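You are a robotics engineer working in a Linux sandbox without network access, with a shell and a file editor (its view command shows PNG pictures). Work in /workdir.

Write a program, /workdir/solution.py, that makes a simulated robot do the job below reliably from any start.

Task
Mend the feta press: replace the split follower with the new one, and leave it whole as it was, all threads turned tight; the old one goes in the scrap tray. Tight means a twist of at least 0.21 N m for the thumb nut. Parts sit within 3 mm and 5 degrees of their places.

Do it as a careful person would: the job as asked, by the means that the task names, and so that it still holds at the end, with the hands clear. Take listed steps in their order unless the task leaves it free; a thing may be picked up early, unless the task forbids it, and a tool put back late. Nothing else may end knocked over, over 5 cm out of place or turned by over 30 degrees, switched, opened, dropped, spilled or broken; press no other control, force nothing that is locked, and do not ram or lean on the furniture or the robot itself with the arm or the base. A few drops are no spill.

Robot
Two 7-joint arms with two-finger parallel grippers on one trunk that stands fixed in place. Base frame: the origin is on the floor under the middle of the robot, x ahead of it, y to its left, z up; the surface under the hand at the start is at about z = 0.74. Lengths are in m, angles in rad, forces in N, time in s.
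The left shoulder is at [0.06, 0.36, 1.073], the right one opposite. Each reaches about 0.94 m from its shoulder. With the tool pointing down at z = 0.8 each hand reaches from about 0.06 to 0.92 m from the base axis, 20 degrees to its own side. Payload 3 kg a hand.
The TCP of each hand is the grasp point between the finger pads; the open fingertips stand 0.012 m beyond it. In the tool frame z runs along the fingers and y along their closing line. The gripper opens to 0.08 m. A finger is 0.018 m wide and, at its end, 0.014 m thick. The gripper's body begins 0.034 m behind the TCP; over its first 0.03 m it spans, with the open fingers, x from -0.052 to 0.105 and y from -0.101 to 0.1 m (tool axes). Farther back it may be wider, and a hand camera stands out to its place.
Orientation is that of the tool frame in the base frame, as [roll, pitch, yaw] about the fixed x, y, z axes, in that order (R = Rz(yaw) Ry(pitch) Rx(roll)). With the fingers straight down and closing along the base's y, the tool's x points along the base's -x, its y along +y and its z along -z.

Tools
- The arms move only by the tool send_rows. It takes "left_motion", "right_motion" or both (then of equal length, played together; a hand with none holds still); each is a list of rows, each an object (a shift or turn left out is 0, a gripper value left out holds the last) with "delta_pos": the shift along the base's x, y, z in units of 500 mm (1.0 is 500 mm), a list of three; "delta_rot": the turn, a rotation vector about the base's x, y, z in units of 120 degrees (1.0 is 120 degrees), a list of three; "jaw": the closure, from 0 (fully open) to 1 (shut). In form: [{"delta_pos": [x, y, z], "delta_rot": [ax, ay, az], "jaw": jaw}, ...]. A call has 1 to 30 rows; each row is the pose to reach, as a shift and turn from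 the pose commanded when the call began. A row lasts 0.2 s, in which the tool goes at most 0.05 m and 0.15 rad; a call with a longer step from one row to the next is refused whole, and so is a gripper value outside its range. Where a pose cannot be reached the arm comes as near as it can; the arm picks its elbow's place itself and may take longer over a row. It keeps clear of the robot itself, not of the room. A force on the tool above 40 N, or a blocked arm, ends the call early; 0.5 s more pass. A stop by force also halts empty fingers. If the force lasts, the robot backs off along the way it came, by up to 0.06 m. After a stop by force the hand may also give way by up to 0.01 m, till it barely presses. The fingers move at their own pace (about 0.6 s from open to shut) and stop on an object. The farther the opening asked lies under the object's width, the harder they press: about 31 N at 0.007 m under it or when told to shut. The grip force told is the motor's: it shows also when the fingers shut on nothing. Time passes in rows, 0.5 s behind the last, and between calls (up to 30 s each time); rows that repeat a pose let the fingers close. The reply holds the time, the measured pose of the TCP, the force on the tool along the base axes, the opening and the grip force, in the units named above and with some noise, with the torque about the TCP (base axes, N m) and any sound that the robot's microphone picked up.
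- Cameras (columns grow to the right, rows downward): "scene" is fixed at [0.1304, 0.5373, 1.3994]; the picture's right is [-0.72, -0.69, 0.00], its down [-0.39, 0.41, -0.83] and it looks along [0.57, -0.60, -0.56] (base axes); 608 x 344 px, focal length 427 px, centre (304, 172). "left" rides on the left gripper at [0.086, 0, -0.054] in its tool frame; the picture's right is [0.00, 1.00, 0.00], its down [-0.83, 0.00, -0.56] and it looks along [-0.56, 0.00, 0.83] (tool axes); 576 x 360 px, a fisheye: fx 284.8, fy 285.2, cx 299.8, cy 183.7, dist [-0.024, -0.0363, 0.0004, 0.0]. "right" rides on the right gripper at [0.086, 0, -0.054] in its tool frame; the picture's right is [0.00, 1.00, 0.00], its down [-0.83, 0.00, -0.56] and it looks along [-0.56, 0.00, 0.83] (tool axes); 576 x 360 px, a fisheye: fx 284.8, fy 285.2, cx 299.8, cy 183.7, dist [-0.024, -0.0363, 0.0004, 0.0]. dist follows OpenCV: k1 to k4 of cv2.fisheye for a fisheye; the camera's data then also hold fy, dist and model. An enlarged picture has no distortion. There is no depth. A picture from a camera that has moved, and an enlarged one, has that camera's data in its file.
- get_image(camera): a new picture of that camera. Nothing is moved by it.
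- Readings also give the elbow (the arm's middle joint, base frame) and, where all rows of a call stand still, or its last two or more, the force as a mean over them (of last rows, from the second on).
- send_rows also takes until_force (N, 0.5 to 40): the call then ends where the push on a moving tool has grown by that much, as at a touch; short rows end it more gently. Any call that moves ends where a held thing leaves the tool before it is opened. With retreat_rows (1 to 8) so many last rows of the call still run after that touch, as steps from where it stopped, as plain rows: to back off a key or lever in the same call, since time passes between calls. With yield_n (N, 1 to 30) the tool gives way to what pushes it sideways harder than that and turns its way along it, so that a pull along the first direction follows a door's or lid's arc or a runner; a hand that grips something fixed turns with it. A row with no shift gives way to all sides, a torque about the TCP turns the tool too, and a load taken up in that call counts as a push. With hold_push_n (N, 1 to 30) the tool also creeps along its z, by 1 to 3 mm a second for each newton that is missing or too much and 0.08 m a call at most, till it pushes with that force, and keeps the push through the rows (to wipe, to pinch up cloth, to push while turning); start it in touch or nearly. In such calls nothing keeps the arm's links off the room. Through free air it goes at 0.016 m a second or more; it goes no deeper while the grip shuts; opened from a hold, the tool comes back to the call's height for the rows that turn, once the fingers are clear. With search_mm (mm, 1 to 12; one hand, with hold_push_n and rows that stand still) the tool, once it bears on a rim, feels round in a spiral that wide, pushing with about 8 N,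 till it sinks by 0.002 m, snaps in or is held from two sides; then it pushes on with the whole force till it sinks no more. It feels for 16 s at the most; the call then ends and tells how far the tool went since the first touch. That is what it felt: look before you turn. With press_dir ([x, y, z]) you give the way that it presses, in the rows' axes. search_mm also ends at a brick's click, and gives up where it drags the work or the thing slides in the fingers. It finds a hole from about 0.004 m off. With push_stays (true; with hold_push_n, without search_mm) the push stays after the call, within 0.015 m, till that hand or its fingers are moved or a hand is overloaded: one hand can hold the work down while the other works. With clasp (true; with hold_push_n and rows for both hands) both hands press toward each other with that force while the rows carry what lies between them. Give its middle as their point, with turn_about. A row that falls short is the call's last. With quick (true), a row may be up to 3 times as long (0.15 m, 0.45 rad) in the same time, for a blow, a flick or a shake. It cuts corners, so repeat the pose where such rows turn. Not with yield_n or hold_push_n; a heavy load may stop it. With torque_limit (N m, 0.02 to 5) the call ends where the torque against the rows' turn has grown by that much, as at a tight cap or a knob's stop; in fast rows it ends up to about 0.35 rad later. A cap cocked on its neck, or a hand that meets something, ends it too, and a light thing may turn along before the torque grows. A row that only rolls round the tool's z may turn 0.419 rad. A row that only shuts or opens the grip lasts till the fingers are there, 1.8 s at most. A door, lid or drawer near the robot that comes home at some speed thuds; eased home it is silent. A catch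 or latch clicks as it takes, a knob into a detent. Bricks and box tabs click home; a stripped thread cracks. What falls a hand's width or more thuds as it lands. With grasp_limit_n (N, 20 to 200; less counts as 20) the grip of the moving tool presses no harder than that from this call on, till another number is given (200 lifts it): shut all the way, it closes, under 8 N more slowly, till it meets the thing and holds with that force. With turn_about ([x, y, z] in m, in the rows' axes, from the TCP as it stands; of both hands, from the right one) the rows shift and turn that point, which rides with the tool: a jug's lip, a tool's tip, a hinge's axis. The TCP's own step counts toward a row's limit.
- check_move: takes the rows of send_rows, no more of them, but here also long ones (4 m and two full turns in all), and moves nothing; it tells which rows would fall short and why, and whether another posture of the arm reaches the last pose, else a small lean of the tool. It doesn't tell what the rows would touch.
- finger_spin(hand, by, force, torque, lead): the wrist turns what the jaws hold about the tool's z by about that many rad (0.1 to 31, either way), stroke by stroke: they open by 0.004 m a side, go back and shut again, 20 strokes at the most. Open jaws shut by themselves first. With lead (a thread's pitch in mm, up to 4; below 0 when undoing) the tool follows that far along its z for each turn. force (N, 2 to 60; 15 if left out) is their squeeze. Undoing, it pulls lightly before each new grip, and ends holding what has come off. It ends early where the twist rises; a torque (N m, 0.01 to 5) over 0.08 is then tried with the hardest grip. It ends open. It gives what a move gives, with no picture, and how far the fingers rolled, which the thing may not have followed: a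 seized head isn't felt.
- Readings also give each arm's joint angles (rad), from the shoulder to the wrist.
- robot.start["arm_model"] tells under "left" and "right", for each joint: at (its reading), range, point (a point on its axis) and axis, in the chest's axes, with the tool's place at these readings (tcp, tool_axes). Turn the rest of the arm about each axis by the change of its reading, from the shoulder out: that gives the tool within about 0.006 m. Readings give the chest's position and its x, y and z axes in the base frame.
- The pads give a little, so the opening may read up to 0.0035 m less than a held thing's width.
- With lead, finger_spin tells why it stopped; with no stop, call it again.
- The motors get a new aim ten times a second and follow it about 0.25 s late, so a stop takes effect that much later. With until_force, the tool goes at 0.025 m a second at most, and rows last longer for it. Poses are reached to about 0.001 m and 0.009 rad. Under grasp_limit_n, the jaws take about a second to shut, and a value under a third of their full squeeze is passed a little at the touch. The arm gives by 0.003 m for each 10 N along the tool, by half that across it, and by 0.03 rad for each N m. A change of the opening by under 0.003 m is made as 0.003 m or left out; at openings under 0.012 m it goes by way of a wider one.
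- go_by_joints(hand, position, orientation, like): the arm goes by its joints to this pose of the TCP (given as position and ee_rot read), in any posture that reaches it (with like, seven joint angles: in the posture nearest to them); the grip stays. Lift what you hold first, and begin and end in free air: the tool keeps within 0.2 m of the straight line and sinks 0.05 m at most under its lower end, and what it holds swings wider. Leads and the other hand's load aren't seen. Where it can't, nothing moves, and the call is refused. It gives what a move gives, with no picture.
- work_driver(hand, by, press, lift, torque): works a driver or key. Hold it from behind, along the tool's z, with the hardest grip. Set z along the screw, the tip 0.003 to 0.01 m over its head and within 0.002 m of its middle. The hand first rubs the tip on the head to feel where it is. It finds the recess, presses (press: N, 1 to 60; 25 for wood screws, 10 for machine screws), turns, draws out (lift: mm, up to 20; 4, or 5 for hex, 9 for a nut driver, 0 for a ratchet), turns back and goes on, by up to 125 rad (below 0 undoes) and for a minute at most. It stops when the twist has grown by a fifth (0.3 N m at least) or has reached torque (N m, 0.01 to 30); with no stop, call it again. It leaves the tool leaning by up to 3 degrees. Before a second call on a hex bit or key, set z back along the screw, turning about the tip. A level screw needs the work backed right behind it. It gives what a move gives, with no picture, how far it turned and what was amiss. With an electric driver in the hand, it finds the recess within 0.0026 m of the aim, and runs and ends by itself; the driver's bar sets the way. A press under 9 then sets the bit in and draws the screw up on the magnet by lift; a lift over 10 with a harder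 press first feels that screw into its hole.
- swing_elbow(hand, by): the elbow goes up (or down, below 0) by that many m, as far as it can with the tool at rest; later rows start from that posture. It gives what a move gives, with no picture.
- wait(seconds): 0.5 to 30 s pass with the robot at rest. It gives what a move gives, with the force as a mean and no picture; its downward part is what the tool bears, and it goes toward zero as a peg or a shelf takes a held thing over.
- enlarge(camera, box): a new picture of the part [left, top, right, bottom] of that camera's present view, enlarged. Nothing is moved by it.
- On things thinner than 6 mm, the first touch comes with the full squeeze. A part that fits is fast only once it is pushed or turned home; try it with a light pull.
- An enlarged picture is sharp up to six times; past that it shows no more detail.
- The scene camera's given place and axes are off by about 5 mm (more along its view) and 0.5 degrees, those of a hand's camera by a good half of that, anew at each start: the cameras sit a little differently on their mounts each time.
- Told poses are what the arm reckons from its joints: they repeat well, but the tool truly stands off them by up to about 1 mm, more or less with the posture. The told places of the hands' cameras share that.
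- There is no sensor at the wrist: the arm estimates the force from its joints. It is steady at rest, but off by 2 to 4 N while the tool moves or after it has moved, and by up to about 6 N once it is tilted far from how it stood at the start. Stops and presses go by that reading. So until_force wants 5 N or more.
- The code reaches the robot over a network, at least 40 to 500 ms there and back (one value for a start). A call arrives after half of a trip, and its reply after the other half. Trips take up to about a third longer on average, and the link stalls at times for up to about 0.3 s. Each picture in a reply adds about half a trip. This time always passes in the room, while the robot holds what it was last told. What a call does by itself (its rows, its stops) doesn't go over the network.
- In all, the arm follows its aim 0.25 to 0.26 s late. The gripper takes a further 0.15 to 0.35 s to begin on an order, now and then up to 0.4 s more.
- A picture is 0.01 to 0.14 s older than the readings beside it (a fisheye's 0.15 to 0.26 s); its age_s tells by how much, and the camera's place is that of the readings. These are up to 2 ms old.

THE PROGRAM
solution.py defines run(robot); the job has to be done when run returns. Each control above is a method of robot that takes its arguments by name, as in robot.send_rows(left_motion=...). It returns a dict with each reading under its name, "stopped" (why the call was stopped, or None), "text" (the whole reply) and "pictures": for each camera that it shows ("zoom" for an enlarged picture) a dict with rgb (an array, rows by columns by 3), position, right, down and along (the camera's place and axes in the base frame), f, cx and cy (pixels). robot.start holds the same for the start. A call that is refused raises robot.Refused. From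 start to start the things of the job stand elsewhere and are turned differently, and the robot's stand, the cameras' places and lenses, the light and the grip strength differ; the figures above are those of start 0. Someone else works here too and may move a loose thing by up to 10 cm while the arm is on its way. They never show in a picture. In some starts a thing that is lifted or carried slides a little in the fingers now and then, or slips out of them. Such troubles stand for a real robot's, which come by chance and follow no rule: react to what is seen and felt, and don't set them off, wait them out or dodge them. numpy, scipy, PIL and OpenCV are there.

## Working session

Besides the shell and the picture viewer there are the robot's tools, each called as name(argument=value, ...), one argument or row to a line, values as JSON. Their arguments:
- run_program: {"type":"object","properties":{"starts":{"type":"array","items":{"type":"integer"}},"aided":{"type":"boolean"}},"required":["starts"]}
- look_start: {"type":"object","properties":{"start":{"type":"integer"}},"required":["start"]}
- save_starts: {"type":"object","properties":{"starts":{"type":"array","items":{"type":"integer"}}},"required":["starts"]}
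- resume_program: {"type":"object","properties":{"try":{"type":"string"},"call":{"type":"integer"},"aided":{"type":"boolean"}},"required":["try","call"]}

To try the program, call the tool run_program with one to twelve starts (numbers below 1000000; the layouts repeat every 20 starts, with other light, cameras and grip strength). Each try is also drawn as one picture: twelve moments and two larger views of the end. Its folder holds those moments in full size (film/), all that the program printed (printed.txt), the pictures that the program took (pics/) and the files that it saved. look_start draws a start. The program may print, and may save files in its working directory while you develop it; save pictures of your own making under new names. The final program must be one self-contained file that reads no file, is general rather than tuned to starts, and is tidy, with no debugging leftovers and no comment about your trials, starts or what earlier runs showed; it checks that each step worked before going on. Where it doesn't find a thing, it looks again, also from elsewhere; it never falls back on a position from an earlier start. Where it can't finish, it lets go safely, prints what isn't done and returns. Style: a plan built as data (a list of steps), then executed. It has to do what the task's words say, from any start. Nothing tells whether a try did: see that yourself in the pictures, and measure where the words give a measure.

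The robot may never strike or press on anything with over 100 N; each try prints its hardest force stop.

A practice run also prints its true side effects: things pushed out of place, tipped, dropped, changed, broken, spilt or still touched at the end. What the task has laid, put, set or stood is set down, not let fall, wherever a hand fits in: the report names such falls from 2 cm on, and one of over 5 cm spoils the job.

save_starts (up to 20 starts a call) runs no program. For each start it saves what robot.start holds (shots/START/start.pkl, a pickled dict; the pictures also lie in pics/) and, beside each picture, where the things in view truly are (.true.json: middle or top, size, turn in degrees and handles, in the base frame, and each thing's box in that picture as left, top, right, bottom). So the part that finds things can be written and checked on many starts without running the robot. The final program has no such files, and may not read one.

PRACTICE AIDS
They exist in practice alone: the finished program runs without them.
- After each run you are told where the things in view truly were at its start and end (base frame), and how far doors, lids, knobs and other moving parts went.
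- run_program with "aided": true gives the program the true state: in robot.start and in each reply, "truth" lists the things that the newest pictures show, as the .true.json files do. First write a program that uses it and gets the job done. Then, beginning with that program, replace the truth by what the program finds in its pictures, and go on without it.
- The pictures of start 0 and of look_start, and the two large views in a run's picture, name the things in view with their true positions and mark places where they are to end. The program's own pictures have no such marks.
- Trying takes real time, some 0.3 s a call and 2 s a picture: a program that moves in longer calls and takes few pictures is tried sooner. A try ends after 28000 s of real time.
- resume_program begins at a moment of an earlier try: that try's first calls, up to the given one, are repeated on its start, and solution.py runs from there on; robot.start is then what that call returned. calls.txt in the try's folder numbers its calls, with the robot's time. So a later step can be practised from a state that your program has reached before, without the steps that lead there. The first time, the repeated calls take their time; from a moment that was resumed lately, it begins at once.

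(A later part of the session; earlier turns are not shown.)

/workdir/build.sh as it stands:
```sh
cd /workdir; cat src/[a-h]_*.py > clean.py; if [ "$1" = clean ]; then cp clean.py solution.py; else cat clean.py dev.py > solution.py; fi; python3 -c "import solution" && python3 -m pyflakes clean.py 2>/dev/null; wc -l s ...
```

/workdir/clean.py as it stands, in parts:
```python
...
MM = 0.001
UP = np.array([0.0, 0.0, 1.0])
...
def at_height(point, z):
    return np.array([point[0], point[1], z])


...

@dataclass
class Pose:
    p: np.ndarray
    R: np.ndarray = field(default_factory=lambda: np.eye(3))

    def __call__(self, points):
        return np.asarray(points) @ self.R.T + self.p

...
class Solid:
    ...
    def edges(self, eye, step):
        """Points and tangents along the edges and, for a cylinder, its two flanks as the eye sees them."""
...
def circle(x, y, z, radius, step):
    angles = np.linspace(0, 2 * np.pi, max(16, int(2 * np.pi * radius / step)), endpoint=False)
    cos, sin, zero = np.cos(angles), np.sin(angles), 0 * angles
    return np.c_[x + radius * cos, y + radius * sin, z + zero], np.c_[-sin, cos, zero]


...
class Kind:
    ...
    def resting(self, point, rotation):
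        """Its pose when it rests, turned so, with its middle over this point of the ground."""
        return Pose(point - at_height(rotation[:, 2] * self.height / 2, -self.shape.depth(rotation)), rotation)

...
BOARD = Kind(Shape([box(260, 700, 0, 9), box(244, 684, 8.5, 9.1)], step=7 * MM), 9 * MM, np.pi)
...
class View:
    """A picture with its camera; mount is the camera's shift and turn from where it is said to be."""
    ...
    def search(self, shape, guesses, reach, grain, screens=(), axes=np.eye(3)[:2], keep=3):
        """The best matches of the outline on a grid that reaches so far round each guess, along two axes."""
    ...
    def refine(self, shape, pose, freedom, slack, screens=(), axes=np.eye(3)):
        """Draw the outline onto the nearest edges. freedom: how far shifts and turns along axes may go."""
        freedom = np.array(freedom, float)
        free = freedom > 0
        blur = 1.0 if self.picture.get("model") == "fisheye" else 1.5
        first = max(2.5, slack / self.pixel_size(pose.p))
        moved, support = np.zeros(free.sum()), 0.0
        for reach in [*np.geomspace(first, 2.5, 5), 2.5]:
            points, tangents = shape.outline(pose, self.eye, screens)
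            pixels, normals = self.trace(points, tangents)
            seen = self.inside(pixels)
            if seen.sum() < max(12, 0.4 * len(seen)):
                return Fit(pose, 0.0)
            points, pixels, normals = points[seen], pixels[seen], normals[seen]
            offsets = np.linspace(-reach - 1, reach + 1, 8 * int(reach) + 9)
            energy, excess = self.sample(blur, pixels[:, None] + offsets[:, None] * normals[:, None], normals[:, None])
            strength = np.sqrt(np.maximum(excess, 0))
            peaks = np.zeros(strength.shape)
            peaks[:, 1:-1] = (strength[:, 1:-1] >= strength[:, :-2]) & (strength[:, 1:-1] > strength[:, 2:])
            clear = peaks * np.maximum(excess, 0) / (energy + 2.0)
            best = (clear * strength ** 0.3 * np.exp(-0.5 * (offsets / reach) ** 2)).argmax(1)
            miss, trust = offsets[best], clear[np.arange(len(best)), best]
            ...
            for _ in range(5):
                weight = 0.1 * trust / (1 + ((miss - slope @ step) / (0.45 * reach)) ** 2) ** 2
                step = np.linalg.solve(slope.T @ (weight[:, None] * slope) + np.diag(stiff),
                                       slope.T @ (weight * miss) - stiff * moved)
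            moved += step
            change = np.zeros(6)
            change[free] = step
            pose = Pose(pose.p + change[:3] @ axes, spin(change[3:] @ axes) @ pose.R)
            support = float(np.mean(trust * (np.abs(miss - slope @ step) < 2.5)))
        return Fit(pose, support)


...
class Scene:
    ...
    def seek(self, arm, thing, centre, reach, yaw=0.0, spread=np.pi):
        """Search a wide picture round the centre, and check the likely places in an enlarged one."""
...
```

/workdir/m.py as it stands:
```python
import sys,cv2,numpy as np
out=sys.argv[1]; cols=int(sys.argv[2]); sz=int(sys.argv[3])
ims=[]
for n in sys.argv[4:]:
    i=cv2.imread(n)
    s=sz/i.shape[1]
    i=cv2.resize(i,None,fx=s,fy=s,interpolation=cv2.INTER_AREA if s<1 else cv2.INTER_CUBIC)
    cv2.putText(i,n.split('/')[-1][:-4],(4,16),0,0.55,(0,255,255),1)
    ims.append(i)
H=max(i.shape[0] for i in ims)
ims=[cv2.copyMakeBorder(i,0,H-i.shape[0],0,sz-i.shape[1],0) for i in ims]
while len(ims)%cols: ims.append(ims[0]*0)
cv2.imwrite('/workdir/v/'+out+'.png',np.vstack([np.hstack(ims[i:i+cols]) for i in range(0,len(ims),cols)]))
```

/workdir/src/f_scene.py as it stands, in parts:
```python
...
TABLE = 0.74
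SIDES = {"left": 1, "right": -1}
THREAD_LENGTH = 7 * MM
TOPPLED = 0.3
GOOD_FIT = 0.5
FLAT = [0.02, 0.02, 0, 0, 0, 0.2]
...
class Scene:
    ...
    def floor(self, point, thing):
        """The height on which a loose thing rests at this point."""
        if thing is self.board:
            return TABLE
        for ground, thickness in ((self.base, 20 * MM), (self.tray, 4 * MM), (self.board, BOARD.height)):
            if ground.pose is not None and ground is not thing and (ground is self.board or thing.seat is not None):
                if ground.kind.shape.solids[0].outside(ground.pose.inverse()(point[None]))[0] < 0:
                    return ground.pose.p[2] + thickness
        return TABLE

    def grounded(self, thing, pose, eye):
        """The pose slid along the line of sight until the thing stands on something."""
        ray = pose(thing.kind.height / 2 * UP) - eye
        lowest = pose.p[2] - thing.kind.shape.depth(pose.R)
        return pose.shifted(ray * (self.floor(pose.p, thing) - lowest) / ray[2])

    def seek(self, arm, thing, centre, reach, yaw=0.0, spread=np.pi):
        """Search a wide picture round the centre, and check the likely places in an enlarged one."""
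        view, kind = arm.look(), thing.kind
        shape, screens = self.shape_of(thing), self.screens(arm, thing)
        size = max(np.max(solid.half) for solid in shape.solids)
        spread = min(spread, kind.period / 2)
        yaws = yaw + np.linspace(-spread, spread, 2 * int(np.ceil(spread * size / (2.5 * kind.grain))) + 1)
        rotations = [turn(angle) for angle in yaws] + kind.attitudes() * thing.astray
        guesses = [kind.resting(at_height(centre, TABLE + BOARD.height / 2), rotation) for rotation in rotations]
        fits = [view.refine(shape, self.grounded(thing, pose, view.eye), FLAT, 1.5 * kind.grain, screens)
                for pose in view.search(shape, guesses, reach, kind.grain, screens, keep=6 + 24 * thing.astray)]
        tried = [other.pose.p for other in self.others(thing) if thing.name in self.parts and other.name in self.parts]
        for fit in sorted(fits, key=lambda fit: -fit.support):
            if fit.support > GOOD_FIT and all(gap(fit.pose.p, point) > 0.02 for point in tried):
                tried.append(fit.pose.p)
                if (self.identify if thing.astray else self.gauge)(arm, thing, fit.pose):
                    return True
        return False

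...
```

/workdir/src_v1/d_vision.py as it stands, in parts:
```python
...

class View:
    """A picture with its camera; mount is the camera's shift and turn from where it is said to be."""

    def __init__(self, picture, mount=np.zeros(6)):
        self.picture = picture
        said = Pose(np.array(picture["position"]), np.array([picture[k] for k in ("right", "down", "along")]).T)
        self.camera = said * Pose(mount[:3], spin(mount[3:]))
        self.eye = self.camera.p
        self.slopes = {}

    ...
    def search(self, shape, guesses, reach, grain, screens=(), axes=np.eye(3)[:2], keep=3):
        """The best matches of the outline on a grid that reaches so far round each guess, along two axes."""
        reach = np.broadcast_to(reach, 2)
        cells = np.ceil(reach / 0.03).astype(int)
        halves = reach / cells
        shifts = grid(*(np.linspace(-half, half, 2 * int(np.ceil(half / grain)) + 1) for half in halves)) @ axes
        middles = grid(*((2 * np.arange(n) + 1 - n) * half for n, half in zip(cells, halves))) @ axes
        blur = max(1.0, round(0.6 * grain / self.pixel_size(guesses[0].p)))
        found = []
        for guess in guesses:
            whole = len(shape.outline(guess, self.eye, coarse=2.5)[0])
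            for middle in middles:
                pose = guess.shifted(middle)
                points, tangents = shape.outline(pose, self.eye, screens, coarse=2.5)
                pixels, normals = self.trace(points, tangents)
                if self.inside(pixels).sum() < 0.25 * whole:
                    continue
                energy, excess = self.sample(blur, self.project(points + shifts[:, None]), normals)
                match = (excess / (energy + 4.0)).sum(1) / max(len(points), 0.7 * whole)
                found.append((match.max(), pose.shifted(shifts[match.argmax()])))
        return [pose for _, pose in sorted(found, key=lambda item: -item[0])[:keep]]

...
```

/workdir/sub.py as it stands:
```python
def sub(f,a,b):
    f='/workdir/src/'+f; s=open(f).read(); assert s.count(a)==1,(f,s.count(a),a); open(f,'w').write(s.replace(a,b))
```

```bash
cd /workdir; for s in 3 17; do echo "=== $s"; awk '/DROP/{c++} c>=1' runs/012_start$s/log.txt | cut -c1-190 | head -36; done
```

```text
=== 3
 204.3 DROP left nut (-0.04, 0.06, 0.957, 0, 0)
 205.8   #114 l n2  [664.9, 122.0, 957.3] y3.10 e [0.2, -0.2, 0.3] F [0.0, -1.7, -1.8] Tz -0.11 w29.3 j7 -2.50 
 210.9   #115 l n22  [624.0, 114.5, 957.5] y-0.14 e [-0.0, 0.2, 0.5] F [-0.7, -4.1, -1.2] Tz -0.1 w29.3 j7 0.37 
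 212.0   #116 l n2  [622.5, 114.0, 956.9] y0.00 e [0.3, 0.0, -0.1] F [-0.9, -3.3, 0.1] Tz -0.09 w29.3 j7 0.50 
 212.0    HEARD ['heard: thud']
 213.7   #117 l n0 o60 [622.6, 114.1, 956.9] y0.00 e [0.4, 0.1, -0.1] F [-0.9, -3.4, 0.8] Tz -0.1 w60.1 j7 0.50 
 215.2 TROUBLE Trouble('the left nut has slipped from the left hand') 
 215.2 STEP recover
 218.1   #120 l n2 o43 [622.5, 114.1, 956.9] y0.00 e [0.3, 0.1, -0.1] F [-0.9, -3.5, 0.7] Tz -0.11 w43.3 j7 0.50 
 219.3   #121 l n3  [664.3, 121.9, 963.0] y0.00 e [0.1, 0.1, -0.0] F [-2.1, -1.8, -0.7] Tz -0.13 w43.3 j7 0.48 
 219.3  GAUGE 044_l_left_nut FAIL 0.19 [673.9, 109.2, 900.9] d [9.7, -12.6, -1.1] yaw -9.9 tilt 1.3  TRUE d[51.8, -4.6, 131.9] tilt 0
 221.8   #123 l n4 o80 [562.1, 112.8, 1015.4] y0.00 e [0.2, -0.5, 0.4] F [-0.6, -0.8, 1.0] Tz -0.19 w80.0 j7 0.49 
 221.8  GAUGE 046_l_left_nut OK 0.50 [689.2, 134.6, 784.9] d [7.9, 8.3, 15.9] yaw -81.3 tilt 90.0  TRUE d[67.8, 12.6, 7.9] tilt 0
 221.8  SEEK 045_l_seek_left_nut True [689.2, 134.6, 784.9] cpu 5.5
 229.5   #126 l n4  [660.0, 126.3, 962.8] y0.00 e [0.2, -0.3, -0.2] F [-0.3, -0.8, 1.1] Tz -0.13 w80.0 j7 0.48 
 229.5  GAUGE 047_l_left_nut FAIL 0.32 [688.6, 107.8, 784.9] d [-1.2, -18.9, 15.9] yaw 19.4 tilt 89.9  TRUE d[68.5, 1.5, 7.9] tilt 0
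 234.5   #128 l n14 o51 [690.0, 120.1, 955.4] y-1.50 e [-0.2, -0.5, 0.4] F [1.0, -3.6, -2.0] Tz -0.08 w51.1 j7 -0.82 
 235.7   #129 l n5  [692.6, 119.2, 919.6] y-1.50 e [0.0, 0.0, 0.0] F [-0.6, -5.2, 2.4] Tz 0.07 w51.1 j7 -0.80 STOP stopped in row 3 (left hand): the force on the tool passed its limit at 40 
 235.7 TROUBLE Trouble('the left hand was stopped: stopped in row 3 (left hand): the force on the tool passed its limit at 40 N (the readings are from after the stop); the commanded pose is 
 235.7 STEP recover
 238.2   #131 l n2 o51 [693.2, 119.6, 954.1] y-1.50 e [0.6, 0.4, -0.9] F [-0.8, -3.3, -0.9] Tz 0.02 w51.1 j7 -0.82 
 241.7   #132 l n14  [664.5, 122.3, 962.5] y0.00 e [0.3, 0.5, -0.5] F [0.9, -1.7, -1.6] Tz -0.24 w51.1 j7 0.48 
 241.7  GAUGE 048_l_left_nut FAIL 0.18 [673.8, 108.9, 900.7] d [9.7, -12.9, -1.3] yaw -9.9 tilt 1.0  TRUE d[51.8, -5.0, 131.7] tilt 0
 244.0   #134 l n3 o80 [629.2, 134.4, 1014.6] y0.00 e [0.0, -0.2, -0.4] F [-0.1, -4.0, -1.0] Tz -0.21 w80.0 j7 0.45 
 244.0  GAUGE 050_l_left_nut OK 0.94 [754.2, 111.9, 755.9] d [-17.4, -1.7, 15.9] yaw 130.6 tilt 90.1  TRUE d[135.9, -9.1, -21.1] tilt 0
 244.0  SEEK 049_l_seek_left_nut True [754.2, 111.9, 755.9] cpu 4.8
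 250.9   #137 l n4  [728.2, 105.2, 961.8] y0.00 e [0.3, 0.3, -1.2] F [-0.3, -1.1, -1.2] Tz -0.18 w80.0 j7 0.47 
 250.9  GAUGE 051_l_left_nut FAIL 0.14 [755.6, 108.9, 755.9] d [-2.4, 4.0, 15.9] yaw -155.1 tilt 89.9  TRUE d[126.2, -8.3, -21.1] tilt 0
 255.5   #139 l n9 o51 [761.4, 100.4, 954.3] y-1.08 e [0.6, 0.8, -0.7] F [-0.5, -3.0, -2.0] Tz -0.24 w51.1 j7 -0.56 
 257.2   #140 l n5  [762.8, 100.9, 798.0] y-1.08 e [2.0, 1.3, 0.1] F [8.5, -1.0, 1.7] Tz 0.3 w51.1 j7 -0.53 
 257.2  GAUGE 052_l_left_nut FAIL 0.10 [753.1, 124.1, 756.8] d [-1.1, 12.1, 0.9] yaw 141.9 tilt 90.1  TRUE d[135.0, 3.1, -20.2] tilt 0
 259.4   #142 l n5  [761.0, 99.1, 954.8] y-1.08 e [0.2, -0.5, -0.2] F [-1.5, -2.3, -0.9] Tz -0.22 w51.1 j7 -0.56 
 262.3   #143 l n9 o80 [694.6, 112.3, 1014.1] y0.00 e [0.4, 0.4, -0.9] F [-1.3, -4.1, 0.0] Tz -0.18 w80.0 j7 0.47 
 262.3  GAUGE 054_l_left_nut nothing
 262.3  GAUGE 055_l_left_nut OK 0.55 [639.5, 85.8, 784.9] d [16.2, 4.7, 15.9] yaw -68.3 tilt 93.4  TRUE d[14.5, -20.8, 7.4] tilt 0
 262.3  SEEK 053_l_seek_left_nut True [639.5, 85.8, 784.9] cpu 6.1
=== 17
 201.0 DROP left nut (0.006, 0.075, 0.945, 0, 0)
 202.2   #119 l n2  [630.1, 152.6, 957.0] y3.11 e [-0.1, 0.5, -0.0] F [0.7, 0.2, 0.4] Tz 0.0 w31.3 j7 -2.58 
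 207.2   #120 l n22  [635.4, 151.1, 957.8] y-0.14 e [0.1, 0.1, 0.8] F [-0.9, 0.8, -0.1] Tz -0.06 w31.3 j7 0.29 
 208.1   #121 l n2  [635.4, 151.5, 957.5] y0.00 e [-0.1, 0.6, 0.5] F [0.4, 0.0, 0.1] Tz -0.08 w31.3 j7 0.42 
 209.1   #122 l n2  [635.5, 151.4, 945.6] y0.00 e [-0.0, 0.5, 0.6] F [0.1, 0.9, 1.1] Tz 0.1 w31.3 j7 0.44 
 209.1    HEARD ['heard: thud']
 210.4   #123 l n0 o60 [635.5, 151.4, 945.7] y0.00 e [-0.0, 0.5, 0.7] F [0.0, 0.7, 1.8] Tz 0.09 w60.3 j7 0.44 
 211.8 TROUBLE Trouble('the left nut has slipped from the left hand') 
 211.8 STEP recover
 214.6   #126 l n2 o43 [635.4, 151.3, 955.8] y0.00 e [-0.1, 0.4, 0.8] F [0.8, 0.4, 0.3] Tz -0.16 w42.8 j7 0.43 
 215.6   #127 l n2  [629.6, 152.6, 963.0] y0.00 e [-0.1, 0.2, -0.0] F [0.5, 1.1, 1.1] Tz -0.11 w42.8 j7 0.43 
 215.6  GAUGE 043_l_left_nut FAIL 0.24 [644.7, 165.4, 900.4] d [15.0, 13.0, -1.6] yaw -14.2 tilt 0.4  TRUE d[-101.3, 69.5, 152.4] tilt 90
 217.8   #129 l n3 o80 [575.1, 152.7, 1015.0] y0.00 e [0.1, 0.2, -0.0] F [-0.5, 0.0, 2.4] Tz -0.04 w79.8 j7 0.41 
 217.8  GAUGE 045_l_left_nut FAIL 0.40 [567.7, 252.2, 768.9] d [-5.5, 5.4, 15.9] yaw 140.1 tilt 90.2  TRUE d[-172.5, 150.7, 12.9] tilt 90
 217.8  GAUGE 046_l_left_nut OK 0.85 [781.7, 277.2, 755.8] d [16.0, 3.4, 15.8] yaw 99.5 tilt 97.2  TRUE d[37.7, 173.5, -1.2] tilt 90
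 217.8  SEEK 044_l_seek_left_nut True [781.7, 277.2, 755.8] cpu 6.2
 226.3   #133 l n7  [753.7, 269.3, 963.1] y0.00 e [0.0, -0.2, 0.1] F [0.1, 0.2, 2.0] Tz 0.04 w79.8 j7 0.21 
 226.3  GAUGE 047_l_left_nut OK 0.66 [775.0, 271.2, 755.9] d [-8.7, 1.7, 15.9] yaw -88.5 tilt 89.5  TRUE d[29.2, 167.2, -0.0] tilt 90
 232.0   #135 l n18 o51 [775.1, 257.9, 955.0] y-1.55 e [-0.2, 0.7, -0.0] F [1.0, 1.4, 0.2] Tz 0.08 w50.8 j7 -1.00 
 233.3   #136 l n5  [775.5, 257.1, 864.7] y-1.54 e [0.0, 0.0, 0.0] F [1.1, 0.7, 2.0] Tz 0.12 w50.8 j7 -0.92 STOP stopped in row 4 (left hand): the force on the tool passed its limit at 40 N 
 233.3 TROUBLE Trouble('the left hand was stopped: stopped in row 4 (left hand): the force on the tool passed its limit at 40 N (the readings are from after the stop); the commanded pose is 
 233.3 STEP recover
 235.9   #138 l n4 o51 [775.6, 257.4, 954.8] y-1.54 e [0.1, 0.3, -0.2] F [1.3, 0.7, 1.6] Tz 0.11 w50.8 j7 -1.00 
 240.7   #139 l n18 o80 [715.4, 271.7, 1014.9] y0.00 e [0.4, 0.5, -0.1] F [-0.1, -0.3, 0.7] Tz -0.05 w79.8 j7 0.18 
 240.7  GAUGE 049_l_left_nut OK 0.54 [905.0, 284.2, 755.9] d [7.7, 13.7, 15.9] yaw 87.8 tilt 91.6  TRUE d[165.8, 184.2, 0.7] tilt 88
 240.7  SEEK 048_l_seek_left_nut True [905.0, 284.2, 755.9] cpu 6.6
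 248.8   #142 l n4  [820.9, 282.2, 962.6] y0.00 e [-0.1, 0.5, -0.4] F [-0.1, 0.4, 1.8] Tz 0.06 w79.8 j7 0.14 
 248.8  GAUGE 050_l_left_nut OK 0.56 [920.1, 259.4, 755.9] d [15.3, -16.7, 15.9] yaw 86.7 tilt 88.8  TRUE d[181.4, 175.4, 1.1] tilt 88
 248.8 TROUBLE Trouble("the left nut is out of the left hand's reach") 
 248.8 STEP recover
 251.8   #145 l n2 o80 [821.0, 281.8, 962.8] y0.00 e [0.0, 0.1, -0.2] F [0.0, 0.4, 1.2] Tz 0.06 w79.8 j7 0.14 
 253.2   #146 l n3 o80 [819.2, 264.5, 1014.9] y0.00 e [0.2, -0.1, -0.1] F [-1.6, -0.7, 1.8] Tz -0.06 w79.8 j7 0.16 
 253.2  GAUGE 052_l_left_nut OK 0.75 [855.0, 285.6, 755.9] d [-15.7, 13.2, 15.9] yaw 88.3 tilt 92.0  TRUE d[115.8, 185.6, 0.6] tilt 88
 253.2  SEEK 051_l_seek_left_nut True [855.0, 285.6, 755.9] cpu 7.3
 261.8   #149 l n3  [821.1, 278.3, 962.9] y0.00 e [0.5, 0.3, -0.1] F [-0.2, -0.2, 2.2] Tz 0.0 w79.8 j7 0.14 
 261.8  GAUGE 053_l_left_nut OK 0.67 [847.3, 284.3, 755.9] d [-7.5, 6.7, 15.9] yaw 98.8 tilt 90.6  TRUE d[107.5, 184.3, 0.9] tilt 88
```

```bash
cd /workdir; python3 m.py a 3 576 runs/012_start3/045*.jpg runs/012_start3/046*.jpg runs/012_start3/050*.jpg runs/012_start17/044*.jpg runs/012_start17/046*.jpg runs/012_start17/047*.jpg runs/012_start0/042*.jpg runs/012_start0/046*.jpg runs/012_start1/070*.jpg; grep -n -i "slip\|drop\|thud\|Trouble" runs/008_start18/printed.txt | head; grep -n -B12 -A12 HEARD runs/010_start12/log.txt | cut -c1-170
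```

```text
6:spin right t 269.5 p [0.5994, -0.0384, 0.9198] r [3.14, -0.004, 0.056] F [1.7, -1.0, 0.2] w 0.0452 0.1 | fingers rolled: -4.381 / strokes: 4 / stopped: it turns too hard, or the strokes slip, at about 0.90 N m
424- 689.8 STEP put_on right nut
425- 691.5   #407 l n2  [613.0, 85.3, 954.5] y0.00 e [-0.2, -0.3, -0.5] F [1.1, 2.5, 0.7] Tz -0.15 w38.2 j7 0.73 
426- 694.5   #408 l n9 o51 [398.8, -95.5, 955.1] y0.00 e [-0.7, 0.4, 0.1] F [2.3, 3.8, 1.3] Tz -0.27 w51.1 j7 1.20 
427- 696.3   #409 l n5  [399.2, -96.2, 796.4] y0.00 e [-0.3, -0.3, -0.3] F [-0.4, 3.1, 0.9] Tz -0.21 w51.1 j7 1.42 
428- 696.3  GAUGE 118_l_right_nut OK 0.80 [399.3, -96.0, 740.6] d [0.1, 0.0, -0.1] yaw 7.2 tilt 0.7  TRUE d[-1.6, 0.0, 0.6] tilt 0
429- 699.6   #411 l n10  [399.7, -95.6, 754.2] y0.00 e [0.2, 0.3, -0.4] F [0.3, 1.2, 1.1] Tz -0.07 w51.1 j7 1.46 
430- 699.6  GAUGE 119_l_right_nut OK 0.77 [399.4, -95.8, 740.2] d [0.0, 0.1, -0.4] yaw 7.2 tilt 0.7  TRUE d[-1.5, 0.2, 0.2] tilt 0
431- 701.3   #413 l n2  [399.8, -95.5, 754.3] y0.00 e [0.3, 0.3, 0.1] F [0.3, 1.2, 1.0] Tz -0.07 w51.1 j7 1.46 
432- 703.2   #414 l n0 o0 [399.8, -95.5, 754.4] y0.00 e [0.3, 0.3, 0.2] F [0.3, 1.7, 1.0] Tz -0.12 w30.2 j7 1.46 
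433- 704.6   #415 l n3  [399.5, -95.1, 768.7] y0.00 e [-0.0, 0.7, -0.5] F [0.5, 1.4, 0.2] Tz -0.52 w30.2 j7 1.44 
434- 704.6  GAUGE 120_l_right_nut OK 0.73 [399.2, -94.7, 754.1] d [0.2, 0.4, -0.4] yaw 7.2 tilt 0.5 grip [0.3, 0.4, 14.6] TRUE d[-1.7, 0.4, 0.1] tilt 0
435- 707.1   #417 l n6  [399.4, -96.2, 956.4] y0.00 e [-0.1, -0.4, -0.6] F [1.2, 2.6, 0.7] Tz -0.27 w30.2 j7 1.19 
436: 707.1    HEARD ['heard: thud']
437- 709.0   #418 l n9  [555.2, 36.8, 957.2] y-0.00 e [0.0, 0.0, 0.0] F [0.2, 1.4, 1.9] Tz -0.28 w0.0 j7 0.83 STOP stopped in row 6 (left hand): the held thing left the t
438- 709.0 TROUBLE Trouble('the left hand was stopped: stopped in row 6 (left hand): the held thing left the tool; the commanded pose is now the measured one') 
439- 709.0 STEP recover
440- 712.3   #420 l n2 o43 [555.2, 36.8, 957.1] y-0.00 e [0.0, 0.0, -0.1] F [0.2, 1.9, 1.9] Tz -0.19 w42.5 j7 0.84 
441- 712.3 STEP put_on right nut
442- 714.9   #421 l n7 o51 [555.7, 37.1, 954.6] y0.70 e [0.4, 0.2, -0.4] F [-0.4, 2.7, 1.6] Tz -0.32 w51.5 j7 1.48 
443- 716.7   #422 l n5  [555.4, 37.0, 819.2] y0.70 e [0.0, 0.0, 0.0] F [-0.3, 4.0, 6.8] Tz -0.22 w51.5 j7 1.64 STOP stopped in row 5 (left hand): the force on the tool pa
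444- 716.7 TROUBLE Trouble('the left hand was stopped: stopped in row 5 (left hand): the force on the tool passed its limit at 40 N (the readings are from after the stop)
445- 716.7 STEP recover
446- 719.9   #424 l n5 o52 [555.5, 37.3, 953.9] y0.70 e [0.1, 0.3, -1.1] F [-0.3, 1.3, 0.0] Tz -0.32 w51.5 j7 1.47 
447- 719.9 STEP put_on right nut
448- 722.0   #425 l n5 o51 [556.3, 36.4, 819.2] y0.70 e [0.0, 0.0, 0.0] F [-0.5, 4.0, 4.7] Tz -0.19 w51.5 j7 1.64 STOP stopped in row 6 (left hand): the force on the tool
```

View /workdir/v/a.png

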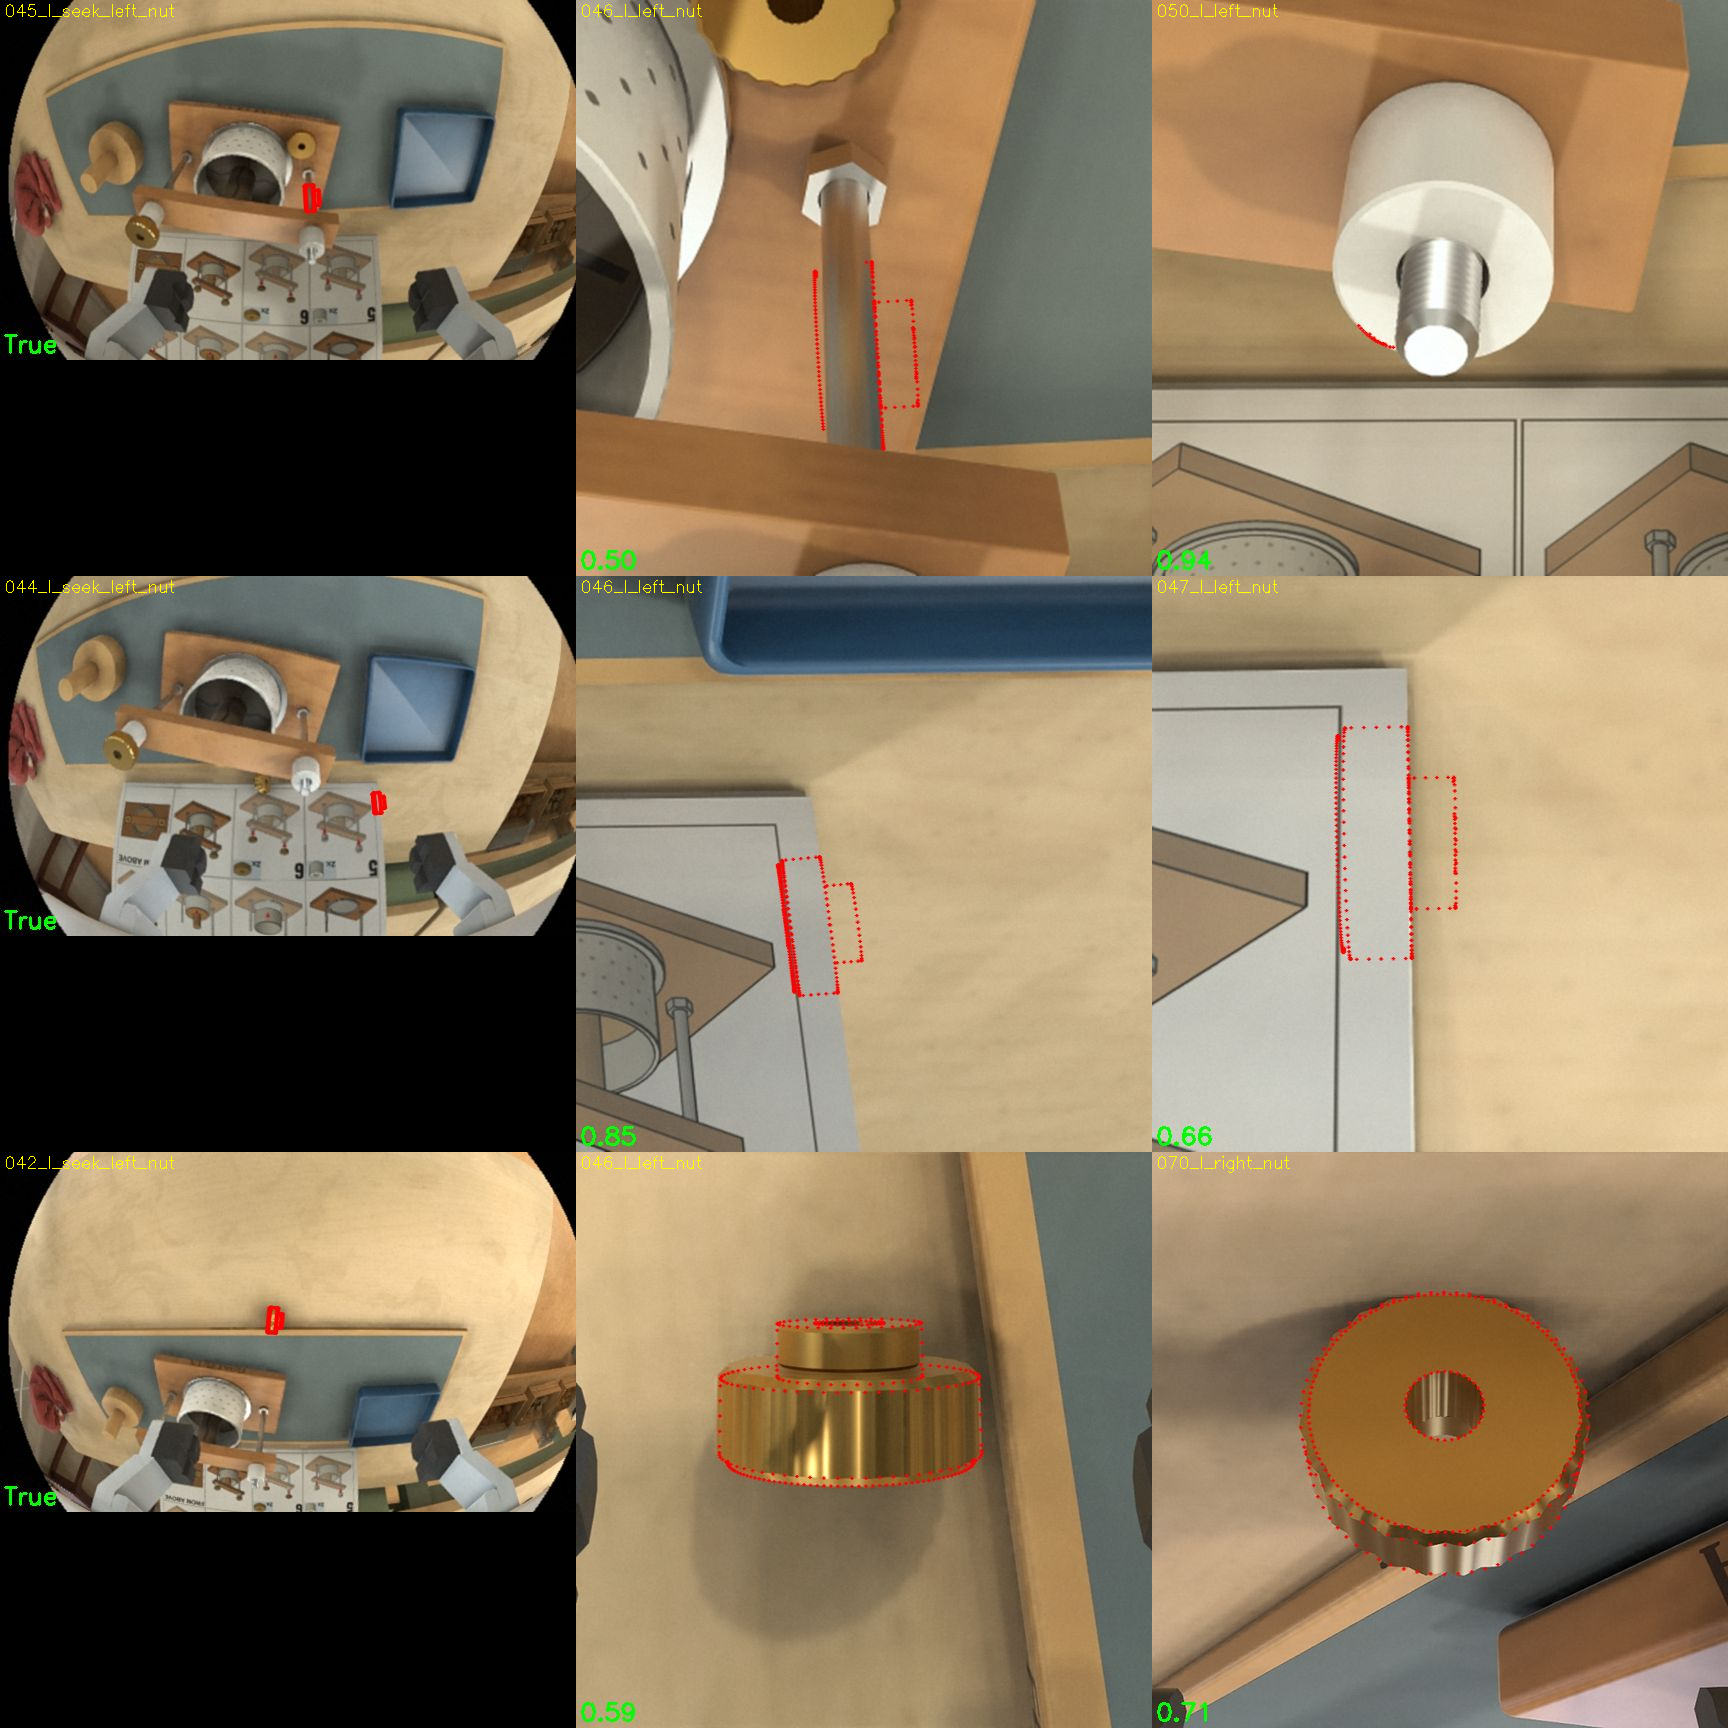

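```bash
cd /workdir; cat sub.py; cat > /tmp/e1.py <<'E'
from sub import sub
sub('d_vision.py','''@dataclass
class Fit:
    pose: Pose
    support: float
''','''@dataclass
class Fit:
    """support: the share of the outline that lies on edges. all_round: the same, in its worst direction."""
    pose: Pose
    support: float = 0.0
    all_round: float = 0.0
''')
sub('d_vision.py','''        moved, support = np.zeros(free.sum()), 0.0
''','''        moved = np.zeros(free.sum())
''')
sub('d_vision.py','''                return Fit(pose, 0.0)
''','''                return Fit(pose)
''')
sub('d_vision.py','''            support = float(np.mean(trust * (np.abs(miss - slope @ step) < 2.5)))
        return Fit(pose, support)''','''        on_edge = trust * (np.abs(miss - slope @ step) < 2.5)
        facing = (normals @ circle(0, 0, 0, 1, 1)[0][:8, :2].T) ** 8
        return Fit(pose, on_edge.mean(), (on_edge @ facing / (facing.sum(0) + 0.02 * len(normals))).min())''')
E
PYTHONPATH=. python3 /tmp/e1.py; sh build.sh; ls runs/012_start{0,1,3,17}/*seek*nut*.pkl | wc -l
cat > t11.py <<'E'
import sys,glob,pickle,time,numpy as np
import clean as S
from clean import *
class A:
    held=None
def load(f):
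    d=pickle.load(open(f,'rb')); sc=Scene(); al={t.name:t for t in [sc.board,sc.base,sc.tray,sc.hoop,*sc.studs.values(),*sc.parts.values()]}
    for n,(p,R,s) in d['things'].items(): al[n].pose=Pose(p,R); al[n].seated=s
    a=A(); a.tool=Pose(*d['tool']); a.opening=d['opening']; v=View(d['pic'],d['mount']); a.look=lambda:v
    return d,sc,al[d['thing']],a,v
if __name__=='__main__':
  for f in sys.argv[1:]:
    d,sc,th,a,v=load(f); th.astray=True
    T=[t for t in d['truth'] if t['name']=='thumb nut' and t['centre'][2]<.85]
    fits=[]; rf=View.refine
    def r(*k,**kk): x=rf(*k,**kk); fits.append(x); return x
    View.refine=r; sc.identify=lambda *k:False
    t0=time.time(); sc.seek(a,th,d['centre'],.13); View.refine=rf
    def dist(x): return min([np.linalg.norm(x.pose(8*MM*UP)-t['centre']) for t in T] or [9])
    good=[x for x in fits if dist(x)<.012]; bad=[x for x in fits if dist(x)>=.02]
    print(f[9:32],[(t['centre'],t['tilt']) for t in T],'in' if any(np.abs(np.array(t['centre'])-d['centre'])[:2].max()<.13 for t in T) else 'OUT','%.1fs'%(time.time()-t0))
    print('    true',[(round(x.support,2),round(x.all_round,2)) for x in sorted(good,key=lambda x:-x.all_round)[:2]],' false by support',[(round(x.support,2),round(x.all_round,2)) for x in sorted(bad,key=lambda x:-x.support)[:2]],'by round',[(round(x.support,2),round(x.all_round,2)) for x in sorted(bad,key=lambda x:-x.all_round)[:3]])
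E
python3 t11.py $(for s in 0 1 3 17; do ls runs/012_start$s/*seek*nut*.pkl | head -5; done) 2>&1 | sed 's/np.float64//g'
```

```text
def sub(f,a,b):
    f='/workdir/src/'+f; s=open(f).read(); assert s.count(a)==1,(f,s.count(a),a); open(f,'w').write(s.replace(a,b))
1393 solution.py
61
start0/042_l_seek_left_ [([0.498, 0.058, 0.755], 90)] in 5.6s
    true [((0.51), (0.4)), ((0.56), (0.39))]  false by support [((0.45), (0.24)), ((0.43), (0.16))] by round [((0.45), (0.24)), ((0.4), (0.22)), ((0.43), (0.16))]
start0/051_l_seek_left_ [([0.498, 0.058, 0.755], 90)] in 6.3s
    true [((0.48), (0.36)), ((0.62), (0.34))]  false by support [((0.53), (0.01)), ((0.45), (0.02))] by round [((0.42), (0.29)), ((0.38), (0.23)), ((0.38), (0.23))]
start0/060_l_seek_left_ [([0.498, 0.058, 0.755], 90)] in 5.4s
    true [((0.5), (0.4)), ((0.66), (0.35))]  false by support [((0.52), (0.01)), ((0.45), (0.19))] by round [((0.38), (0.26)), ((0.34), (0.26)), ((0.37), (0.26))]
start0/069_l_seek_left_ [([0.498, 0.058, 0.755], 90)] in 5.2s
    true [((0.47), (0.38)), ((0.64), (0.35))]  false by support [((0.51), (0.0)), ((0.45), (0.01))] by round [((0.39), (0.27)), ((0.4), (0.25)), ((0.37), (0.24))]
start0/078_l_seek_left_ [([0.498, 0.058, 0.755], 90)] in 6.0s
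    true [((0.46), (0.36)), ((0.63), (0.36))]  false by support [((0.58), (0.11)), ((0.48), (0.01))] by round [((0.41), (0.28)), ((0.37), (0.25)), ((0.38), (0.23))]
start1/042_l_seek_left_ [([0.435, 0.26, 0.748], 0)] in 3.6s
    true [((0.93), (0.84)), ((0.63), (0.55))]  false by support [((0.73), (0.01)), ((0.73), (0.01))] by round [((0.63), (0.08)), ((0.66), (0.06)), ((0.56), (0.04))]
start1/065_l_seek_right [([0.407, 0.378, 0.748], 0), ([0.436, 0.106, 0.755], 90)] in 4.2s
    true [((0.46), (0.38)), ((0.44), (0.33))]  false by support [((0.43), (0.13)), ((0.41), (0.14))] by round [((0.37), (0.2)), ((0.32), (0.19)), ((0.41), (0.14))]
start1/067_l_seek_right [([0.407, 0.378, 0.748], 0), ([0.436, 0.106, 0.755], 90)] in 4.8s
    true [((0.62), (0.52)), ((0.62), (0.52))]  false by support [((0.5), (0.01)), ((0.49), (0.02))] by round [((0.34), (0.15)), ((0.44), (0.14)), ((0.49), (0.06))]
start1/076_l_seek_right [([0.407, 0.378, 0.748], 0), ([0.436, 0.106, 0.755], 90)] in 4.6s
    true [((0.48), (0.4)), ((0.64), (0.29))]  false by support [((0.49), (0.04)), ((0.49), (0.01))] by round [((0.48), (0.3)), ((0.38), (0.27)), ((0.39), (0.27))]
start1/085_l_seek_right [([0.407, 0.378, 0.748], 0), ([0.436, 0.106, 0.755], 90)] in 5.4s
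    true [((0.48), (0.38)), ((0.57), (0.3))]  false by support [((0.52), (0.01)), ((0.51), (0.07))] by round [((0.46), (0.31)), ((0.43), (0.3)), ((0.39), (0.28))]
start3/045_l_seek_left_ [([0.622, 0.114, 0.777], 0)] in 4.2s
    true []  false by support [((0.81), (0.04)), ((0.79), (0.0))] by round [((0.64), (0.33)), ((0.41), (0.24)), ((0.67), (0.14))]
start3/049_l_seek_left_ [([0.622, 0.114, 0.777], 0)] in 5.7s
    true []  false by support [((0.7), (0.48)), ((0.69), (0.02))] by round [((0.7), (0.48)), ((0.4), (0.22)), ((0.4), (0.22))]
start3/053_l_seek_left_ [([0.622, 0.114, 0.777], 0)] OUT 5.3s
    true []  false by support [((0.75), (0.02)), ((0.73), (0.03))] by round [((0.53), (0.45)), ((0.5), (0.4)), ((0.52), (0.39))]
start3/057_l_seek_left_ [([0.622, 0.114, 0.777], 0)] in 4.2s
    true [((0.42), (0.26))]  false by support [((0.78), (0.01)), ((0.77), (0.01))] by round [((0.29), (0.11)), ((0.34), (0.1)), ((0.52), (0.09))]
start3/067_l_seek_left_ [([0.622, 0.114, 0.777], 0)] in 6.6s
    true [((0.46), (0.28)), ((0.5), (0.27))]  false by support [((0.57), (0.17)), ((0.51), (0.16))] by round [((0.41), (0.29)), ((0.4), (0.27)), ((0.43), (0.27))]
start17/044_l_seek_left [([0.746, 0.096, 0.756], 90)] in 5.4s
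    true []  false by support [((0.68), (0.11)), ((0.63), (0.06))] by round [((0.51), (0.33)), ((0.43), (0.21)), ((0.44), (0.2))]
start17/048_l_seek_left [([0.739, 0.092, 0.755], 88)] OUT 7.5s
    true []  false by support [((0.81), (0.0)), ((0.77), (0.03))] by round [((0.5), (0.17)), ((0.5), (0.17)), ((0.48), (0.16))]
start17/051_l_seek_left [([0.739, 0.092, 0.755], 88)] OUT 7.4s
    true []  false by support [((0.78), (0.0)), ((0.72), (0.19))] by round [((0.49), (0.38)), ((0.57), (0.38)), ((0.52), (0.37))]
start17/054_l_seek_left [([0.739, 0.092, 0.755], 88)] OUT 9.0s
    true []  false by support [((0.87), (0.0)), ((0.86), (0.0))] by round [((0.53), (0.2)), ((0.59), (0.15)), ((0.54), (0.13))]
start17/058_l_seek_left [([0.739, 0.092, 0.755], 88)] in 6.9s
    true [((0.65), (0.54)), ((0.68), (0.53))]  false by support [((0.77), (0.05)), ((0.77), (0.02))] by round [((0.44), (0.23)), ((0.39), (0.21)), ((0.52), (0.19))]
```

```bash
cd /workdir; cat > /tmp/e2.py <<'E'
from sub import sub
sub('d_vision.py','''class View:
''','''def all_round(scores, normals):
    """The mean score of those outline points that face the way in which the scores are worst."""
    angles = np.arange(8) * np.pi / 8
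    facing = (normals @ [np.cos(angles), np.sin(angles)]) ** 8
    return (scores @ facing / (facing.sum(0) + 0.02 * len(normals))).min(-1)


class View:
''')
sub('d_vision.py','''        facing = (normals @ circle(0, 0, 0, 1, 1)[0][:8, :2].T) ** 8
        return Fit(pose, on_edge.mean(), (on_edge @ facing / (facing.sum(0) + 0.02 * len(normals))).min())''','''        return Fit(pose, on_edge.mean(), all_round(on_edge, normals))''')
sub('d_vision.py','''                match = (excess / (energy + 4.0)).sum(1) / max(len(points), 0.7 * whole)
''','''                scores = excess / (energy + 4.0)
                match = (scores.mean(1) + all_round(scores, normals)) * min(1.0, len(points) / (0.7 * whole))
''')
E
PYTHONPATH=. python3 /tmp/e2.py; sh build.sh; python3 t11.py $(for s in 0 1 3 17; do ls runs/012_start$s/*seek*nut*.pkl | head -5; done | grep -v "0/0[67]\|1/0[78]") 2>&1 | sed 's/np.float64//g; s/[()]//g' | grep -A1 " in "
```

```text
1400 solution.py
start0/042_l_seek_left_ [[0.498, 0.058, 0.755], 90] in 6.9s
    true [0.51, 0.4, 0.47, 0.38]  false by support [0.45, 0.24, 0.37, 0.14] by round [0.45, 0.24, 0.28, 0.19, 0.37, 0.14]
start0/051_l_seek_left_ [[0.498, 0.058, 0.755], 90] in 5.6s
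    true [0.48, 0.36, 0.62, 0.34]  false by support [0.42, 0.29, 0.39, 0.27] by round [0.42, 0.29, 0.39, 0.27, 0.35, 0.25]
start1/042_l_seek_left_ [[0.435, 0.26, 0.748], 0] in 4.2s
    true [0.93, 0.84, 0.63, 0.55]  false by support [0.65, 0.08, 0.62, 0.13] by round [0.4, 0.26, 0.38, 0.25, 0.36, 0.23]
start1/065_l_seek_right [[0.407, 0.378, 0.748], 0, [0.436, 0.106, 0.755], 90] in 5.8s
    true [0.48, 0.39, 0.46, 0.38]  false by support [0.37, 0.31, 0.34, 0.05] by round [0.37, 0.31, 0.3, 0.12, 0.34, 0.05]
start1/067_l_seek_right [[0.407, 0.378, 0.748], 0, [0.436, 0.106, 0.755], 90] in 5.7s
    true [0.62, 0.52, 0.62, 0.52]  false by support [0.32, 0.01, 0.29, 0.02] by round [0.26, 0.1, 0.29, 0.09, 0.27, 0.09]
start3/045_l_seek_left_ [[0.622, 0.114, 0.777], 0] in 4.6s
    true [0.44, 0.26, 0.42, 0.24]  false by support [0.7, 0.06, 0.7, 0.02] by round [0.65, 0.41, 0.64, 0.33, 0.58, 0.29]
start3/049_l_seek_left_ [[0.622, 0.114, 0.777], 0] in 4.9s
    true []  false by support [0.7, 0.48, 0.69, 0.47] by round [0.7, 0.48, 0.67, 0.47, 0.67, 0.47]
--
start3/057_l_seek_left_ [[0.622, 0.114, 0.777], 0] in 3.7s
    true [0.42, 0.3, 0.43, 0.29]  false by support [0.82, 0.7, 0.81, 0.05] by round [0.82, 0.7, 0.78, 0.48, 0.4, 0.24]
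start3/067_l_seek_left_ [[0.622, 0.114, 0.777], 0] in 5.3s
    true [0.8, 0.65, 0.79, 0.65]  false by support [0.61, 0.08, 0.57, 0.17] by round [0.41, 0.29, 0.42, 0.28, 0.43, 0.27]
start17/044_l_seek_left [[0.746, 0.096, 0.756], 90] in 4.5s
    true [0.45, 0.36, 0.56, 0.32]  false by support [0.7, 0.16, 0.66, 0.22] by round [0.46, 0.39, 0.42, 0.35, 0.51, 0.33]
--
start17/058_l_seek_left [[0.739, 0.092, 0.755], 88] in 3.5s
    true [0.65, 0.54, 0.67, 0.53]  false by support [0.73, 0.19, 0.72, 0.0] by round [0.48, 0.38, 0.46, 0.38, 0.46, 0.36]
```

```bash
cd /workdir; grep -n "all_round" src/*.py; cat > /tmp/e3.py <<'E'
from sub import sub
sub('f_scene.py','''        guesses = [kind.resting(at_height(centre, TABLE + BOARD.height / 2), rotation) for rotation in rotations]
        fits = [view.refine(shape, self.grounded(thing, pose, view.eye), FLAT, 1.5 * kind.grain, screens)
                for pose in view.search(shape, guesses, reach, kind.grain, screens, keep=6 + 24 * thing.astray)]
''','''        levels = [TABLE + BOARD.height / 2] + [TABLE + BOARD.height + PLATE] * thing.astray
        guesses = [kind.resting(at_height(centre, level), rotation) for level in levels for rotation in rotations]
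        fits = [view.refine(shape, self.grounded(thing, pose, view.eye), FLAT, 1.5 * kind.grain, screens)
                for pose in view.search(shape, guesses, reach, kind.grain, screens, keep=6 + 54 * thing.astray)]
''')
sub('f_scene.py','''THREAD_LENGTH = 7 * MM
''','''PLATE = 20 * MM
THREAD_LENGTH = 7 * MM
''')
sub('f_scene.py','((self.base, 20 * MM), ','((self.base, PLATE), ')
E
PYTHONPATH=. python3 /tmp/e3.py; sh build.sh; python3 t11.py runs/012_start3/0{45,49,57,67}*seek*.pkl runs/012_start17/0{44,58}*seek*.pkl runs/012_start0/042*seek*.pkl runs/012_start1/065*seek*.pkl 2>&1 | sed 's/np.float64//g; s/[()]//g'
```

```text
src/d_vision.py:6:    """support: the share of the outline that lies on edges. all_round: the same, in its worst direction."""
src/d_vision.py:9:    all_round: float = 0.0
src/d_vision.py:12:def all_round(scores, normals):
src/d_vision.py:96:                match = (scores.mean(1) + all_round(scores, normals)) * min(1.0, len(points) / (0.7 * whole))
src/d_vision.py:135:        return Fit(pose, on_edge.mean(), all_round(on_edge, normals))
1402 solution.py
start3/045_l_seek_left_ [[0.622, 0.114, 0.777], 0] in 9.4s
    true [0.88, 0.77, 0.52, 0.42]  false by support [0.79, 0.1, 0.71, 0.23] by round [0.7, 0.44, 0.65, 0.41, 0.68, 0.41]
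start3/049_l_seek_left_ [[0.622, 0.114, 0.777], 0] in 10.0s
    true [0.91, 0.82, 0.61, 0.54]  false by support [0.84, 0.07, 0.79, 0.04] by round [0.76, 0.57, 0.7, 0.48, 0.67, 0.47]
start3/057_l_seek_left_ [[0.622, 0.114, 0.777], 0] in 8.4s
    true [0.87, 0.76, 0.87, 0.76]  false by support [0.88, 0.26, 0.82, 0.7] by round [0.82, 0.7, 0.82, 0.67, 0.78, 0.48]
start3/067_l_seek_left_ [[0.622, 0.114, 0.777], 0] in 11.4s
    true [0.87, 0.73, 0.87, 0.73]  false by support [0.77, 0.28, 0.61, 0.08] by round [0.44, 0.31, 0.5, 0.29, 0.41, 0.29]
start17/044_l_seek_left [[0.746, 0.096, 0.756], 90] in 9.4s
    true [0.45, 0.36, 0.47, 0.33]  false by support [0.87, 0.04, 0.7, 0.16] by round [0.67, 0.52, 0.64, 0.49, 0.59, 0.46]
start17/058_l_seek_left [[0.739, 0.092, 0.755], 88] in 11.2s
    true [0.65, 0.54, 0.64, 0.54]  false by support [0.89, 0.09, 0.88, 0.24] by round [0.48, 0.38, 0.46, 0.38, 0.46, 0.38]
start0/042_l_seek_left_ [[0.498, 0.058, 0.755], 90] in 13.0s
    true [0.51, 0.41, 0.51, 0.4]  false by support [0.57, 0.02, 0.52, 0.07] by round [0.45, 0.24, 0.36, 0.24, 0.33, 0.21]
start1/065_l_seek_right [[0.407, 0.378, 0.748], 0, [0.436, 0.106, 0.755], 90] in 11.9s
    true [0.49, 0.39, 0.48, 0.39]  false by support [0.36, 0.21, 0.35, 0.08] by round [0.36, 0.21, 0.3, 0.16, 0.35, 0.08]
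```

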